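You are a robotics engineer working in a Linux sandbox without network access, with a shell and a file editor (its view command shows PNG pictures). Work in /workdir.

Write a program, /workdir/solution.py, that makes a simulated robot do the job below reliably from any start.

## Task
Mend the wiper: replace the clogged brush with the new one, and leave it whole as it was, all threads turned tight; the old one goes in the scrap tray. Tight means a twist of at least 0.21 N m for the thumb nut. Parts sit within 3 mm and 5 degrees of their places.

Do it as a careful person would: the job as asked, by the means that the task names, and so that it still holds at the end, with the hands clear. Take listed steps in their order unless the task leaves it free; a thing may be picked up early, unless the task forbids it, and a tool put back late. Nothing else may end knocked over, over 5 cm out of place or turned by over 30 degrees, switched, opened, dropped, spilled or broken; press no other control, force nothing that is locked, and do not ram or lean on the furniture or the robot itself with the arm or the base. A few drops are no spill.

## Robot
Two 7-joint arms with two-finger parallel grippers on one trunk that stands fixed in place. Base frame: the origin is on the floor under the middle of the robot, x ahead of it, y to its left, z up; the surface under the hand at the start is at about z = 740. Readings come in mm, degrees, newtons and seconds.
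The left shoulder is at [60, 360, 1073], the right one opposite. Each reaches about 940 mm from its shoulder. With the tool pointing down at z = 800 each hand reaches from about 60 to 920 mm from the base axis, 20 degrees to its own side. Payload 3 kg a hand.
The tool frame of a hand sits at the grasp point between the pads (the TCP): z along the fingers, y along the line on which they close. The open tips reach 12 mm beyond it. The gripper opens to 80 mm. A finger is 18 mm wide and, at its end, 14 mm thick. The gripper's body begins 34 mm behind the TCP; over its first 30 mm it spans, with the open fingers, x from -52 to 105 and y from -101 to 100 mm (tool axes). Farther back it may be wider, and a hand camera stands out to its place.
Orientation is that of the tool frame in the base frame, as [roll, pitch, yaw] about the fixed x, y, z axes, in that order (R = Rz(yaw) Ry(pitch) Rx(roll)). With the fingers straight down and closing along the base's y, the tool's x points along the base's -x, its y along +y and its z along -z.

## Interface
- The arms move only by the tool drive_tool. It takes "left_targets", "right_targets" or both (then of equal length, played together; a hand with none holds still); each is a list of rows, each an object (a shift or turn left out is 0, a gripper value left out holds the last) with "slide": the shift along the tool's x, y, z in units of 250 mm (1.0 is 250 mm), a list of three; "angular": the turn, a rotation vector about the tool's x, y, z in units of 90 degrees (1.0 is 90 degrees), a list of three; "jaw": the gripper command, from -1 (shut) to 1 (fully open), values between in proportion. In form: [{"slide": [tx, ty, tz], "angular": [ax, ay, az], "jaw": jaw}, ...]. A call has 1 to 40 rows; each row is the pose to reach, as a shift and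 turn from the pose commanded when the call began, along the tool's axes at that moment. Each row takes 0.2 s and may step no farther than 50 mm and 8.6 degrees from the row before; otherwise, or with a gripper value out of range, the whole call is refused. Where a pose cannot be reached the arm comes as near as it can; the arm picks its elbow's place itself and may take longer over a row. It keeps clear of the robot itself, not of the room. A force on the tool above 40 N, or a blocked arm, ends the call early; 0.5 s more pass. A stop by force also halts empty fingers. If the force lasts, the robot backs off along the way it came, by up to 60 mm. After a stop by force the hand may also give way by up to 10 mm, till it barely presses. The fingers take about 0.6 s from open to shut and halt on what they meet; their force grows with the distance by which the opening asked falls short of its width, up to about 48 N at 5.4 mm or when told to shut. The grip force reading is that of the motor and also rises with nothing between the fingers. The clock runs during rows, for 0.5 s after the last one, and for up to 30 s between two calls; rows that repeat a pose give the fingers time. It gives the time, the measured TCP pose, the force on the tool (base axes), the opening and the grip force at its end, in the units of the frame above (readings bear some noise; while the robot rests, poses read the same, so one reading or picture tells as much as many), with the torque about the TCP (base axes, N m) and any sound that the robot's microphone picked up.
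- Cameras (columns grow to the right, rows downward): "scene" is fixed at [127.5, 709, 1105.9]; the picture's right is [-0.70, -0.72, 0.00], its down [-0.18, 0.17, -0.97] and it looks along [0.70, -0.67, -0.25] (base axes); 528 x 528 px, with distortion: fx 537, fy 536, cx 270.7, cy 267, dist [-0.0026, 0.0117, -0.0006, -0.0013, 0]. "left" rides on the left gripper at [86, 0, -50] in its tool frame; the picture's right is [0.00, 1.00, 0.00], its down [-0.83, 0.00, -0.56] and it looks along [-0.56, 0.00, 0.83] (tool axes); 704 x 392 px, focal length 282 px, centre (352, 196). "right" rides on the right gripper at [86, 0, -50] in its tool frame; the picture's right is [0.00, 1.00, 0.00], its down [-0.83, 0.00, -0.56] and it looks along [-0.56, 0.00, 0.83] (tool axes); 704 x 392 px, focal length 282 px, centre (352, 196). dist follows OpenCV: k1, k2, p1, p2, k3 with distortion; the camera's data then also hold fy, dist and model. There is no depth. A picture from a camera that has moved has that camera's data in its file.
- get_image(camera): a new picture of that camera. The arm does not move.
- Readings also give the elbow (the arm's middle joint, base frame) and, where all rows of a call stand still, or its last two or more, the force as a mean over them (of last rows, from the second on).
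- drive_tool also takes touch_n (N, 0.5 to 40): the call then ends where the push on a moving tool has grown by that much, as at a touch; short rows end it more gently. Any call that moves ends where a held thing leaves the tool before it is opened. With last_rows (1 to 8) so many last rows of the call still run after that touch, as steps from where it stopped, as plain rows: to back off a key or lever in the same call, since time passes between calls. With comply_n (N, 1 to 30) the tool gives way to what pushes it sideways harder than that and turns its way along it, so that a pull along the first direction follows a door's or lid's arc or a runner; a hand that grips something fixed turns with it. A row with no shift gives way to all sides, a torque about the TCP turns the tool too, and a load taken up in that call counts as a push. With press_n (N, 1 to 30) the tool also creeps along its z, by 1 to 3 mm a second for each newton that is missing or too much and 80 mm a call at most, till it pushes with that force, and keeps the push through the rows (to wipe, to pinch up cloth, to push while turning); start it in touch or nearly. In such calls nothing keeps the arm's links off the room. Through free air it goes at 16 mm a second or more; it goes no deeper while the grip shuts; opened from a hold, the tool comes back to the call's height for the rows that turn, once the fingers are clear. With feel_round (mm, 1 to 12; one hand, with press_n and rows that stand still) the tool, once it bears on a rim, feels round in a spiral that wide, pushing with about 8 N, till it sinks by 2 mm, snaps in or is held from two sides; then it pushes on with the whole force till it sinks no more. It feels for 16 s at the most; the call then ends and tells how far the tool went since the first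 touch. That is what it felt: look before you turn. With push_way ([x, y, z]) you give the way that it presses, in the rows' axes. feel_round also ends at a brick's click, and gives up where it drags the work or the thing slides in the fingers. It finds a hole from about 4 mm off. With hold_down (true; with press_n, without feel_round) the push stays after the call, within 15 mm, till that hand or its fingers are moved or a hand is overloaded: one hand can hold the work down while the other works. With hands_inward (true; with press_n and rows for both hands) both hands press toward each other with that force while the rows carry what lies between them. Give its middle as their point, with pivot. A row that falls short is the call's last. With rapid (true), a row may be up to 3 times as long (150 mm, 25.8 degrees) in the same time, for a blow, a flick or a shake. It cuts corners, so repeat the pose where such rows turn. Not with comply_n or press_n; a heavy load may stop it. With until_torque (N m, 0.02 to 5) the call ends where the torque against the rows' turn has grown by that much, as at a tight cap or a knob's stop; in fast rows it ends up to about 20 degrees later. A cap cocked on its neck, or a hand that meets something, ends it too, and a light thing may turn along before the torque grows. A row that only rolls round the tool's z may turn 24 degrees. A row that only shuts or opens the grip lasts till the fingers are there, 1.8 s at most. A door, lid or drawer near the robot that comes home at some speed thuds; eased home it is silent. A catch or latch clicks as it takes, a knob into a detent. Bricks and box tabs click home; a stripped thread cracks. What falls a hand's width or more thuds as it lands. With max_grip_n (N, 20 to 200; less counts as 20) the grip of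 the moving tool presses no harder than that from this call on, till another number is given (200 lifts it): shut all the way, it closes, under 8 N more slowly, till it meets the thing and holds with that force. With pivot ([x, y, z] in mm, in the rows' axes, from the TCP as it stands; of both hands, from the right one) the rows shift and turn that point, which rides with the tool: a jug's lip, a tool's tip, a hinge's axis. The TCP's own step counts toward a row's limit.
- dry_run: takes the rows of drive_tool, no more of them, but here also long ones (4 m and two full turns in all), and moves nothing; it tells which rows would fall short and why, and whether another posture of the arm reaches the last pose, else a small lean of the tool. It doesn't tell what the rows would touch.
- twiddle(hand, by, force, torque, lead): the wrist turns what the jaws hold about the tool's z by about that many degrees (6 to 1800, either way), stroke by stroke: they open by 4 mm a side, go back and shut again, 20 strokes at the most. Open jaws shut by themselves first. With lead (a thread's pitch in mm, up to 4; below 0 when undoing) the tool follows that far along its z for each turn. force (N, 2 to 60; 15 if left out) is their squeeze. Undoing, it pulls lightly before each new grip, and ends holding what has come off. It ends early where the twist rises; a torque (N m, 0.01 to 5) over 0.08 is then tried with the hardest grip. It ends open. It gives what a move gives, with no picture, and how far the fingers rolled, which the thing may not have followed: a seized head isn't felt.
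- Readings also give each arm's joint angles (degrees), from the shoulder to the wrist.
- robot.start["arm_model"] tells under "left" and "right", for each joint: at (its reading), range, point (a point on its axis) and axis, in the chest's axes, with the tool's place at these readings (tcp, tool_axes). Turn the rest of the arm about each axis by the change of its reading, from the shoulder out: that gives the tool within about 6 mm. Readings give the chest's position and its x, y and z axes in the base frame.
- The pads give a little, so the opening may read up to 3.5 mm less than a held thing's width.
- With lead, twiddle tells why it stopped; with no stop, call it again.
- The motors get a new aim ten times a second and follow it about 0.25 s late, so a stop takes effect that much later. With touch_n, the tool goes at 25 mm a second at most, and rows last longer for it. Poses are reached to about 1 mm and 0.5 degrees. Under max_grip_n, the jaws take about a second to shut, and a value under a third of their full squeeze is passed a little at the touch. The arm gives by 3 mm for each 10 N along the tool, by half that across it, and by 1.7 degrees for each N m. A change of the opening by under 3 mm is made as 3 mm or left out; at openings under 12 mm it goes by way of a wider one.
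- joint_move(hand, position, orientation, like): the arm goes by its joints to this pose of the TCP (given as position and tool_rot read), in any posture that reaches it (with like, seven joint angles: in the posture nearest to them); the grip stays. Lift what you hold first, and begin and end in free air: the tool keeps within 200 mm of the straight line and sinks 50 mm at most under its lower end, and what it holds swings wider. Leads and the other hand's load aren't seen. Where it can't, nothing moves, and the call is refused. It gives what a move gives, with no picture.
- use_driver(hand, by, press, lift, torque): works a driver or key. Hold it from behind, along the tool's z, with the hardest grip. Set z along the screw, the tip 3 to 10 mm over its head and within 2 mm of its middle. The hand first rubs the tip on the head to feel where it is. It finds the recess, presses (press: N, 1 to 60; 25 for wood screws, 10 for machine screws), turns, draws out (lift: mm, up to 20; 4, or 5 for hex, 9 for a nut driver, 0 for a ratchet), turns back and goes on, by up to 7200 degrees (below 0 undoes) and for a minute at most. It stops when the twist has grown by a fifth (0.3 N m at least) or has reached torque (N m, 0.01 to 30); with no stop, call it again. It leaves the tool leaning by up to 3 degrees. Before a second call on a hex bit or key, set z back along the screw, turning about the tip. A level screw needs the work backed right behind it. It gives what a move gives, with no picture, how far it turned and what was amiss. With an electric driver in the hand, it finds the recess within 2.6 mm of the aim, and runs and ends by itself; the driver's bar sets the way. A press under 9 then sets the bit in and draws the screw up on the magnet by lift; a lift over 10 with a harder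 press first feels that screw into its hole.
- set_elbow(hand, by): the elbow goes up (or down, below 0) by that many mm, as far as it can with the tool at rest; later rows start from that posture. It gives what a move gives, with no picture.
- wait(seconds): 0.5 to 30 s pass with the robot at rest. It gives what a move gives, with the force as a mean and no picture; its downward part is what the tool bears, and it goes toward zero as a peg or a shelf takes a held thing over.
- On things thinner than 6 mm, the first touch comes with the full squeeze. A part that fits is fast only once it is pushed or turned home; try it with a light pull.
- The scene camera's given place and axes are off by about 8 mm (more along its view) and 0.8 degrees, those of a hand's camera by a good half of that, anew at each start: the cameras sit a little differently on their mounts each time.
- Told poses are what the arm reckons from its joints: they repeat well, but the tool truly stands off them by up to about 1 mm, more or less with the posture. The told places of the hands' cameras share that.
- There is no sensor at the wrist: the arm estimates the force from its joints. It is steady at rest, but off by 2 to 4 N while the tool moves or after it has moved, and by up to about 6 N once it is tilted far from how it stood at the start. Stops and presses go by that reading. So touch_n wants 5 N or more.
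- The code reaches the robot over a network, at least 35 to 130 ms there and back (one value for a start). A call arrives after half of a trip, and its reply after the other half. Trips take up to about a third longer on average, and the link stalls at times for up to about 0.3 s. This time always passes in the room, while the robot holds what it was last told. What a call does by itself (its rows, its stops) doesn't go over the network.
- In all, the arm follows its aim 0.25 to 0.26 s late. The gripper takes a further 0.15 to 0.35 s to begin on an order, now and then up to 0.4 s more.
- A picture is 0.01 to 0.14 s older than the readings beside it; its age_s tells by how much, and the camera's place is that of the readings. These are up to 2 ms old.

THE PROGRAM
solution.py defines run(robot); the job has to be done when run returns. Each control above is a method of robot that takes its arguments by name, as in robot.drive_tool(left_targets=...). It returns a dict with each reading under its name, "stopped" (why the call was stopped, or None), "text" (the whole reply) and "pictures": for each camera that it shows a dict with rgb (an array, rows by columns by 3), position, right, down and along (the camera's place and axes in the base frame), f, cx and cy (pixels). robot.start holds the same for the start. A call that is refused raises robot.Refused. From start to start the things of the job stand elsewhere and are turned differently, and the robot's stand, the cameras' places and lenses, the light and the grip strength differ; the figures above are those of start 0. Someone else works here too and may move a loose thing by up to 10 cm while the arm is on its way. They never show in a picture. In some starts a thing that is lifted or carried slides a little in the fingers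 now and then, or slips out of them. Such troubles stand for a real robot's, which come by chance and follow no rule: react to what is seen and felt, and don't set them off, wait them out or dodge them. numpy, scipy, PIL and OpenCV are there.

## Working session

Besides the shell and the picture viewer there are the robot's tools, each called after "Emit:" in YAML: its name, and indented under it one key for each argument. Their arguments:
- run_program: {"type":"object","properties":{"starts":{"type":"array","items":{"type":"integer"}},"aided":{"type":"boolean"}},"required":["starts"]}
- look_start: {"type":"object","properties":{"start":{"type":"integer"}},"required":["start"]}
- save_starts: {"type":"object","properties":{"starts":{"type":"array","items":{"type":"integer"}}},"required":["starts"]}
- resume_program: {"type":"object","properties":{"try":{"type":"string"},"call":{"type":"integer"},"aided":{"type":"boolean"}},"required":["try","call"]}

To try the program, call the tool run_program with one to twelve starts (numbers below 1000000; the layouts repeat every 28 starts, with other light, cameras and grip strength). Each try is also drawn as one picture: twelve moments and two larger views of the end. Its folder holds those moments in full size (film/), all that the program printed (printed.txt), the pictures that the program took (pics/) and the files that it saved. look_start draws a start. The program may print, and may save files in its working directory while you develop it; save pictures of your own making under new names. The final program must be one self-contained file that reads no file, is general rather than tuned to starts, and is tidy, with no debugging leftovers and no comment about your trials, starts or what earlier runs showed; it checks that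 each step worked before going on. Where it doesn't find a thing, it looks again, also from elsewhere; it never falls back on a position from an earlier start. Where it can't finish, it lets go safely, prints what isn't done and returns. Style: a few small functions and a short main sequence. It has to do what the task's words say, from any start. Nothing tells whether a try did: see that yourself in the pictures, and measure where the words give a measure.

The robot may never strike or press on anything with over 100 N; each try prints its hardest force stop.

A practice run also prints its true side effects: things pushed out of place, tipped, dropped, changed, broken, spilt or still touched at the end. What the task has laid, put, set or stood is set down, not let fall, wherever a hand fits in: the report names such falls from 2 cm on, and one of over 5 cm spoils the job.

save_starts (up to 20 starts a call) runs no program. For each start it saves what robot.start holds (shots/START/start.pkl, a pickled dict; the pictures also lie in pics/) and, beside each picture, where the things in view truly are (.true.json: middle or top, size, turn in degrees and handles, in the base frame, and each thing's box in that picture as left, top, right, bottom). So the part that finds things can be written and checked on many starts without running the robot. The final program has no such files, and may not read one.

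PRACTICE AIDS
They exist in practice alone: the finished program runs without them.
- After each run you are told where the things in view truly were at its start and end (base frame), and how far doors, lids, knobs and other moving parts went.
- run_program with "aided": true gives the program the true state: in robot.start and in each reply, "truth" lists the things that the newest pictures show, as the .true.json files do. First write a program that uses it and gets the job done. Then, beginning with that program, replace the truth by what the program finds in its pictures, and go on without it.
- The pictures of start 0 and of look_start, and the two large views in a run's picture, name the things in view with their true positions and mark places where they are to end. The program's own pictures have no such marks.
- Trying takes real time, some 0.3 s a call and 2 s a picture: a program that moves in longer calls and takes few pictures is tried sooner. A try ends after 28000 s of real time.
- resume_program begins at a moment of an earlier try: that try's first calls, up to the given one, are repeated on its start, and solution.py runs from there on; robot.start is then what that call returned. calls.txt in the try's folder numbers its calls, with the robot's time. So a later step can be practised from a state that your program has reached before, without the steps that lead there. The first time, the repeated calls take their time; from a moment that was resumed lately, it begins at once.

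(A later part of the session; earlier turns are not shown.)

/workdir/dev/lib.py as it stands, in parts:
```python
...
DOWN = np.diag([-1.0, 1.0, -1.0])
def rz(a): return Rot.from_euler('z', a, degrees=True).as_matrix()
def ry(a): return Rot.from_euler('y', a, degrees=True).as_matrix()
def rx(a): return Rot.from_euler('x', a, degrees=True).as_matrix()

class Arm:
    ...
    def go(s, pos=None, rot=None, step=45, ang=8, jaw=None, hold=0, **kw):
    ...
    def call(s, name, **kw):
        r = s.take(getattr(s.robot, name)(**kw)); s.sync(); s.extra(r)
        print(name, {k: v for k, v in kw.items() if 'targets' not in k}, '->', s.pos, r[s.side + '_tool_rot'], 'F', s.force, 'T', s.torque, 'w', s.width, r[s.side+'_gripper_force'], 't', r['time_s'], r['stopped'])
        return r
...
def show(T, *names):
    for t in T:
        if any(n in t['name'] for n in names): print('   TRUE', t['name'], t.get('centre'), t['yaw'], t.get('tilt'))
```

View /tmp/a.png

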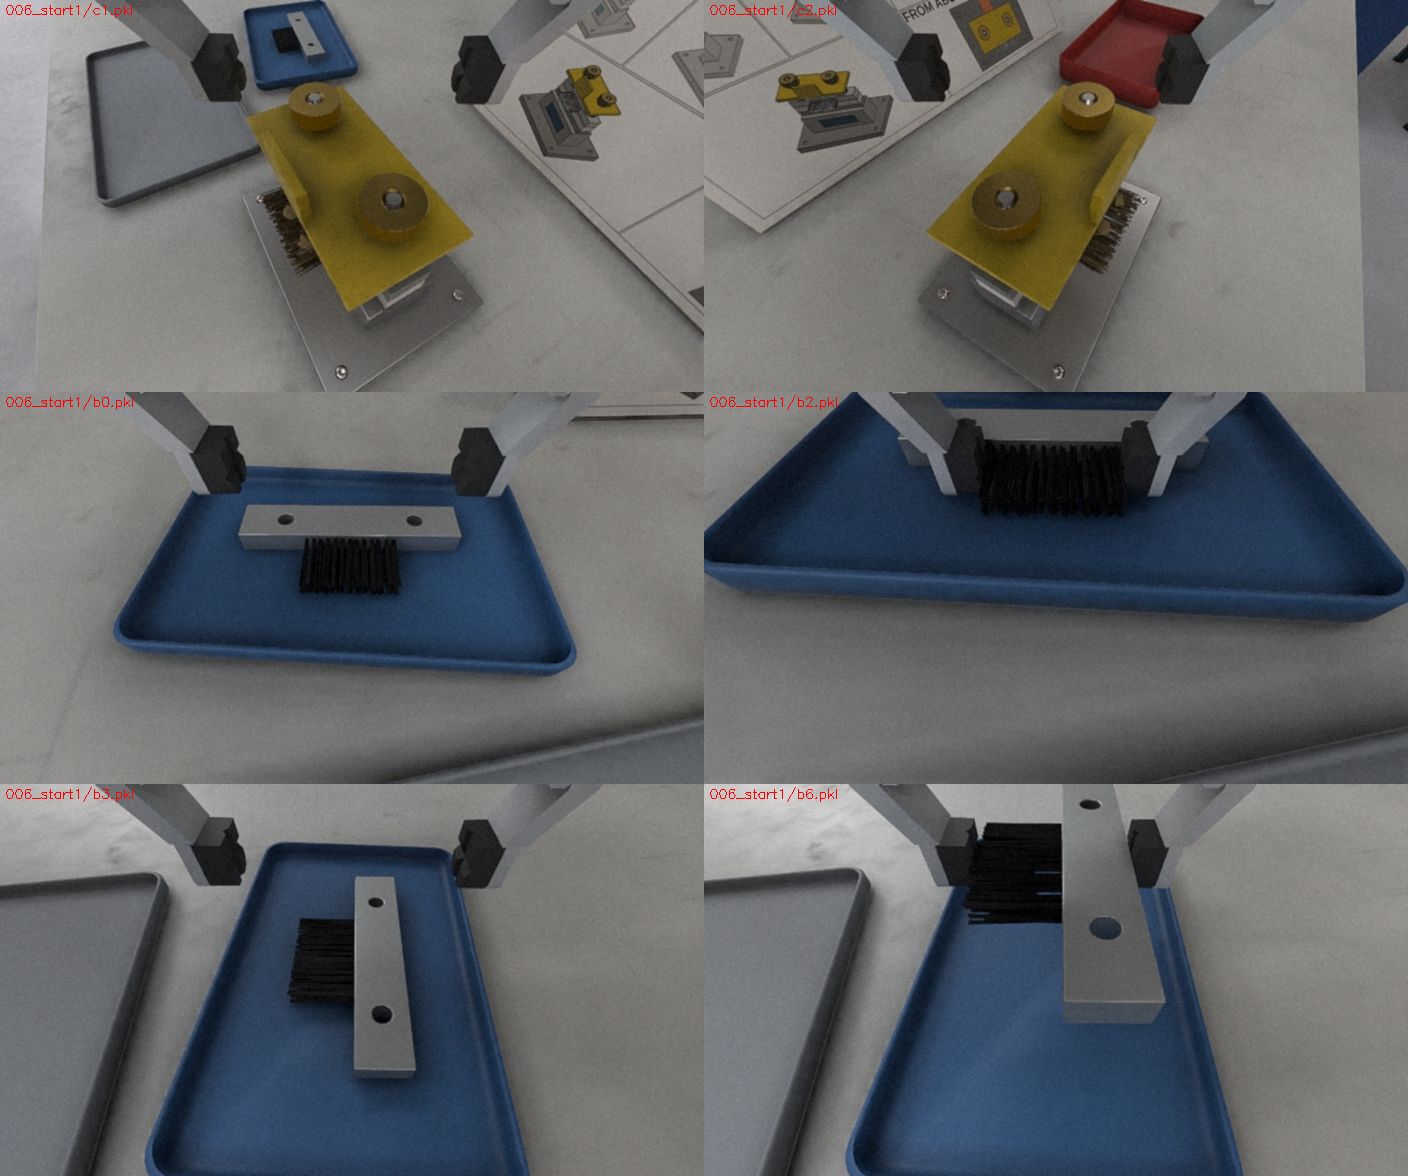

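View /tmp/b.png

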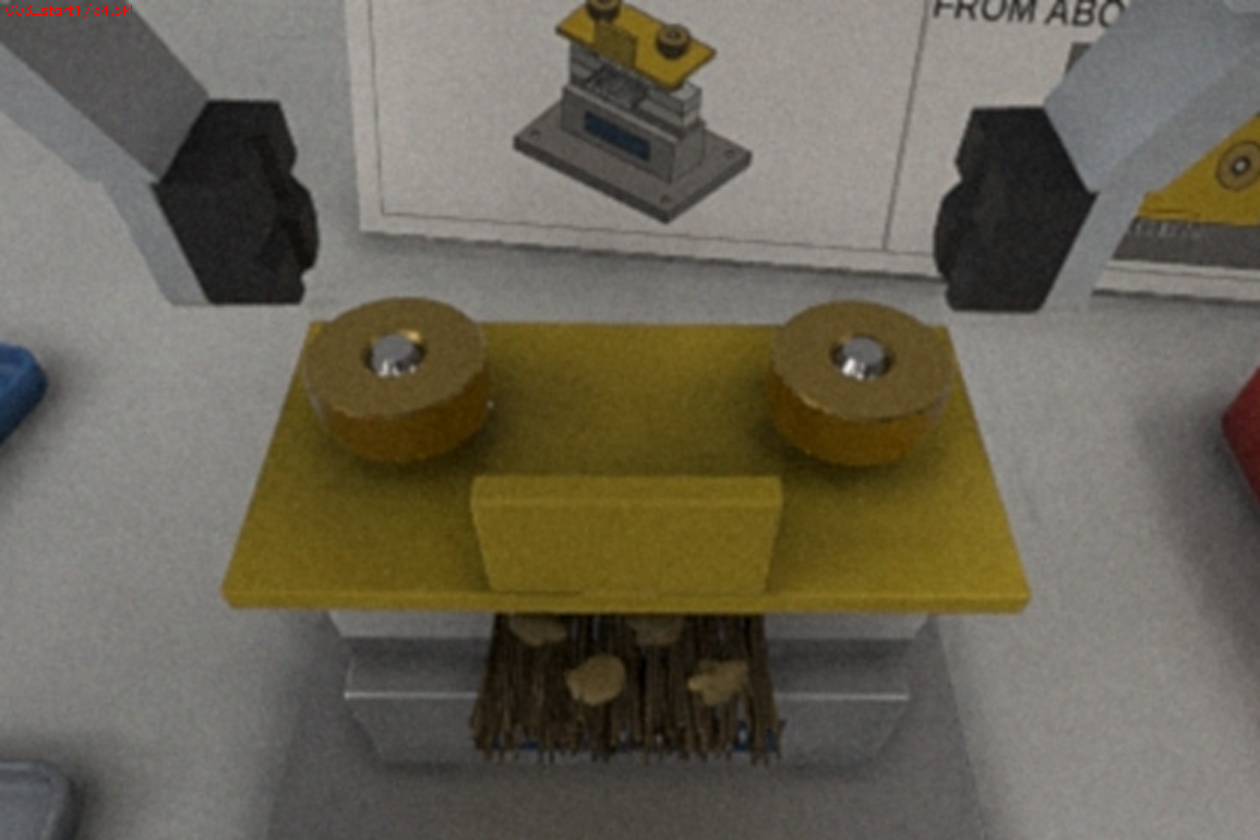

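```bash
cd /workdir; python3 - <<'E'
import pickle
d=pickle.load(open('runs/006_start1/c2.pkl','rb'))
for t in d['truth']:
    if t['name']=='leaflet': print(t)
E
cat > dev/aided.py <<'E'
import time
def stretch(side, pos, rot):
    sh = np.array([60, 360 if side == 'left' else -360, 1073.])
    v = np.array(pos) - 207 * rot[:, 2] - sh
    al = v @ rot[:, 2]
    return np.hypot(np.linalg.norm(v - al * rot[:, 2]) - 88, al)

def stroke_rows(total, dz=0, lo=36):
    n = int(np.ceil(abs(total) / 23.5))
    rows = [dict(jaw=-1)]
    rows += [dict(angular=[0, 0, -total * k / n / 90]) for k in range(1, n + 1)]
    rows += [dict(angular=[0, 0, -total / 90], jaw=lo / 40 - 1)]
    rows += [dict(angular=[0, 0, -total * k / n / 90]) for k in range(n - 1, -1, -1)]
    return rows

class Job:
    def __init__(s, robot):
        s.robot = robot
        s.A = {k: Arm(robot, k) for k in ('left', 'right')}
        s.T = {}; s.n = 0
        T = robot.start['truth']; s.upd(T['things'] if isinstance(T, dict) else T)
        s.cur = None
    def upd(s, T):
        for n in set(t['name'] for t in T): s.T[n] = [t for t in T if t['name'] == n]
    def snap(s, a, tag, *names):
        s.n += 1
        T = a.snap('p%03d_%s' % (s.n, tag)); s.upd(T); print('## snap', s.n, tag, a.pos); show(T, *names)
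    def get(s, name, near=None):
        c = s.T[name]
        if near is not None: c = sorted(c, key=lambda t: np.linalg.norm(np.array(t['centre'][:2]) - near[:2]))
        return np.array(c[0]['centre']), c[0]['yaw'] + 90
    def use(s, side):
        if s.cur != side:
            o = s.A['right' if side == 'left' else 'left']
            sg = 1 if o.side == 'left' else -1
            o.go([o.cp[0], o.cp[1], max(o.cp[2], 960)])
            s.fly(o, [520, sg * 440, 1000], 0)
        s.cur = side
        return s.A[side]
    def fly(s, a, pos, yaw, lean=np.eye(3), **kw):
        y0 = getattr(a, 'yaw', 0)
        if abs(yaw - y0) > 120:
            a.go((a.cp + pos) / 2, rz((yaw + y0) / 2) @ DOWN)
        a.yaw = yaw
        return a.go(pos, lean @ rz(yaw) @ DOWN, **kw)
    def over(s, a, pos, yaw, lean=np.eye(3), zt=915, **kw):
        if a.cp[2] < zt - 1: a.go([a.cp[0], a.cp[1], zt])
        s.fly(a, [pos[0], pos[1], max(zt, pos[2])], yaw, lean, **kw)
        if pos[2] < zt: a.go(pos)
    def stud(s, k):
        c, yaw = s.get('wiper block')
        return np.array([c[0], c[1], 0]) + rz(yaw) @ [0, 36 * k, 0]
    def side_for(s, p):
        return 'left' if stretch('left', p, DOWN) < 706 else 'right'
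    def sector(s, k): return (-25, 85) if k > 0 else (-85, 25)
    def put(s, a, p, z, tag, jaw, *names):
        s.over(a, [p[0], p[1], z + 15], a.yaw if tag == 'guard' else 0, lean=getattr(a, 'lean', np.eye(3)))
        s.snap(a, tag + '_held2', *names)
        a.go([p[0], p[1], z - 5], step=10, touch_n=5)
        a.go(jaw=jaw, hold=1)
        a.go(a.cp + [0, 0, 45]); s.snap(a, tag + '_put', *names)

def up(z): return np.array([0, 0, z])

def run(robot):
    J = Job(robot)
    y0 = J.stud(0)[1]
    tray, _ = J.get('parts tray')
    spots = {('nut', -1): tray + [-40, -100, 0], ('sleeve', -1): tray + [20, -100, 0], ('nut', 1): tray + [-40, -45, 0], ('sleeve', 1): tray + [20, -45, 0]}
    gspot = tray + [-25, 55, 0]
    sides = {k: J.side_for(J.stud(k) + up(862)) for k in (1, -1)}
    seen = set()
    def calib(a):
        if a.side in seen: return
        seen.add(a.side); c = J.stud(0); sg = 1 if a.side == 'left' else -1
        for yaw, d, z, t in [(0, -70, 960, 0), (60, 0, 900, 0), (-60, 0, 900, 0), (0, -60, 910, -30), (0, -20, 895, 0)]:
            p = c + rz(yaw) @ [d, 0, z]; R = ry(t) @ rz(yaw) @ DOWN
            while stretch(a.side, p, R) > 700: p = p + [-5, sg * 4, 0]
            J.fly(a, p, yaw, ry(t), jaw=80); J.snap(a, 'cal', 'block')
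    # nuts off
    for k in (1, -1):
        a = J.use(sides[k]); calib(a)
        lo, hi = J.sector(k)
        J.over(a, J.stud(k) + up(890), lo, jaw=36); J.snap(a, 'nut_over', 'block')
        z = 862
        for i in range(7):
            a.go(J.stud(k) + up(z), rz(lo) @ DOWN, step=15)
            a.call('drive_tool', **{a.side + '_targets': stroke_rows(hi - lo) * (3 if i < 6 else 1)})
            z += 1.25 * 330 / 360
        a.go(J.stud(k) + up(869), rz(lo) @ DOWN)
        a.go(jaw=0, hold=1); J.snap(a, 'nut_grip', 'nut', 'block')
        a.go(a.cp + up(20), step=10, touch_n=7)
        a.go(a.cp + up(20)); J.snap(a, 'nut_held', 'nut')
        J.put(a, spots['nut', k], 759, 'nut', 40, 'nut')
    # guard off
    a = J.use('left')
    g, yaw = J.get('finger guard')
    GL = rx(-12)
    J.over(a, g + [-28, 0, 50], 90, GL, jaw=30); J.snap(a, 'guard_over', 'guard')
    g, yaw = J.get('finger guard')
    a.go(g + [-28.5, 0, 8], step=15); a.go(jaw=0, hold=1); J.snap(a, 'guard_grip', 'guard')
    a.go(a.cp + up(28), step=10, touch_n=10)
    a.go(a.cp + up(25)); J.snap(a, 'guard_held', 'guard', 'sleeve')
    a.lean = GL
    J.put(a, gspot, 765, 'guard', 30, 'guard'); a.lean = np.eye(3)
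    # sleeves off
    for k in (1, -1):
        a = J.use(sides[k])
        J.over(a, J.stud(k) + up(890), 0, jaw=40); J.snap(a, 'sleeve_over', 'sleeve', 'block')
        a.go(J.stud(k) + up(837), step=20); a.go(jaw=0, hold=1); J.snap(a, 'sleeve_grip', 'sleeve')
        a.go(a.cp + up(48), step=10, touch_n=10)
        a.go(a.cp + up(15)); J.snap(a, 'sleeve_held', 'sleeve')
        J.put(a, spots['sleeve', k], 759, 'sleeve', 40, 'sleeve')
    # old brush
    BL = ry(-20)
    a = J.use('right'); calib(a)
    J.over(a, J.stud(0) + [-30, 0, 915], 180, BL, jaw=70); J.snap(a, 'old_over', 'clogged')
    b, yaw = J.get('clogged brush')
    a.go(b + [-14, 0, 4], step=20, touch_n=8); a.go(jaw=0, hold=1); J.snap(a, 'old_grip', 'clogged')
    a.go(a.cp + up(60), step=10, touch_n=10)
    a.go(a.cp + up(15)); J.snap(a, 'old_held', 'clogged', 'bar')
    c, _ = J.get('scrap tray')
    J.over(a, c + [-14, 0, 50], 180, BL); J.snap(a, 'old_held2', 'clogged', 'scrap tray')
    c, _ = J.get('scrap tray')
    a.go(c + [-14, 0, -5], step=15, touch_n=5); a.go(jaw=66, hold=1)
    a.go(a.cp + up(60)); J.snap(a, 'old_put', 'clogged')
    # new brush
    a = J.use('left')
    b, yaw = J.get('brush')
    J.over(a, b + rz(yaw) @ [-14, 0, 70], yaw - 180, rz(yaw) @ BL @ rz(-yaw), jaw=70); J.snap(a, 'new_over', 'brush')
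    b, yaw = J.get('brush')
    J.fly(a, b + rz(yaw) @ [-14, 0, 35], yaw - 180, rz(yaw) @ BL @ rz(-yaw))
    a.go(b + rz(yaw) @ [-14, 0, 9.5], step=10, touch_n=6); a.go(jaw=0, hold=1); J.snap(a, 'new_grip', 'brush')
    J.over(a, J.stud(0) + [-55, 0, 895], -180, BL); J.snap(a, 'new_held', 'brush', 'block')
    def insert(a, name, target, zhover, zend, tag, off=np.zeros(3)):
        c, yaw = J.get(name, a.pos)
        d = target - c; d[2] = 0
        a.go(a.cp + d); a.go(a.cp + up(zhover - c[2])); J.snap(a, tag + '_hover', name)
        c, yaw = J.get(name, a.pos)
        d = target - c; d[2] = zend - c[2] - 3
        a.go(a.cp + d * [1, 1, 0])
        a.go(a.cp + d * [0, 0, 1], step=10, touch_n=8); J.snap(a, tag + '_in', name, 'block')
    insert(a, 'brush', J.stud(0) + [-15.5, 0, 0], 876, 816, 'new')
    a.go(jaw=66, hold=1); a.go(a.cp + up(80)); J.snap(a, 'new_done', 'brush')
    def fetch(a, name, spot, z, tag, jaw):
        J.over(a, [spot[0] - 10, spot[1], 820], 0, jaw=jaw); J.snap(a, tag + '_look', name)
        c, _ = J.get(name, spot)
        a.go([c[0], c[1], 790]); a.go([c[0], c[1], z], step=15); a.go(jaw=0, hold=1); J.snap(a, tag + '_pick', name)
    for k in (1, -1):
        a = J.use(sides[k])
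        fetch(a, 'spacer sleeve', spots['sleeve', k], 759, 'sleeve', 44)
        J.over(a, J.stud(k) + [0, 0, 895], 0); J.snap(a, 'sleeve_held3', 'sleeve')
        insert(a, 'spacer sleeve', J.stud(k), 880, 832, 'sleeve')
        a.go(jaw=40, hold=1); a.go(a.cp + up(55)); J.snap(a, 'sleeve_done', 'sleeve')
    a = J.use('left')
    J.over(a, gspot + up(80), 90, GL, jaw=30); J.snap(a, 'guard_look', 'guard')
    g, yaw = J.get('finger guard')
    J.fly(a, g + rz(yaw) @ [-28.5, 0, 35], 90 + yaw, rz(yaw) @ GL @ rz(-yaw))
    a.go(g + rz(yaw) @ [-28.5, 0, 8], step=15); a.go(jaw=0, hold=1); J.snap(a, 'guard_pick', 'guard')
    J.over(a, J.stud(0) + [-75, 0, 905], 90, GL); J.snap(a, 'guard_held3', 'guard')
    insert(a, 'finger guard', J.stud(0) + [-3, 0, 0], 883, 855, 'guard')
    a.go(jaw=30, hold=1); a.go(a.cp + up(45)); J.snap(a, 'guard_done', 'guard')
    for k in (1, -1):
        a = J.use(sides[k])
        lo, hi = J.sector(k)
        fetch(a, 'thumb nut', spots['nut', k], 759, 'nut', 44)
        J.over(a, J.stud(k) + [0, 0, 895], hi); J.snap(a, 'nut_held3', 'nut')
        insert(a, 'thumb nut', J.stud(k), 878, 862, 'nut')
        z = a.pos[2]
        for i in range(5):
            a.go(J.stud(k) + up(z), rz(hi) @ DOWN, step=15)
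            a.call('drive_tool', **{a.side + '_targets': stroke_rows(lo - hi) * 3})
            z -= 1.25 * 330 / 360
            J.snap(a, 'nut_turn', 'nut')
        for i in range(8):
            a.go(J.stud(k) + up(862.5), rz(hi) @ DOWN, ang=20 if i else 8)
            a.go(jaw=0, hold=1)
            r = a.go(rot=rz(lo) @ DOWN, ang=4, until_torque=0.3)
            a.call('wait', seconds=0.5)
            if r['stopped']: break
            a.go(jaw=36)
            a.go(rot=rz(hi) @ DOWN)
        J.snap(a, 'nut_tight', 'nut', 'block')
        a.go(jaw=36, hold=1); a.go(a.cp + up(45)); J.snap(a, 'nut_done', 'nut', 'block')
    a.go(a.cp + [-60, 0, 60])
E
sed -i 's/a.go(J.stud(k) + up(862.5), rz(hi) @ DOWN, ang=20 if i else 8)/a.go(J.stud(k) + up(862.5), rz(hi) @ DOWN)/' dev/aided.py
cat dev/lib.py dev/aided.py > solution.py
```

```text
{'name': 'leaflet', 'centre': [1029.0, -59.0, 873.0], 'size': [420.0, 193.0, 265.0], 'yaw': -97.0, 'tilt': 0, 'foot_top_z': [740.0, 1005.0]}
```

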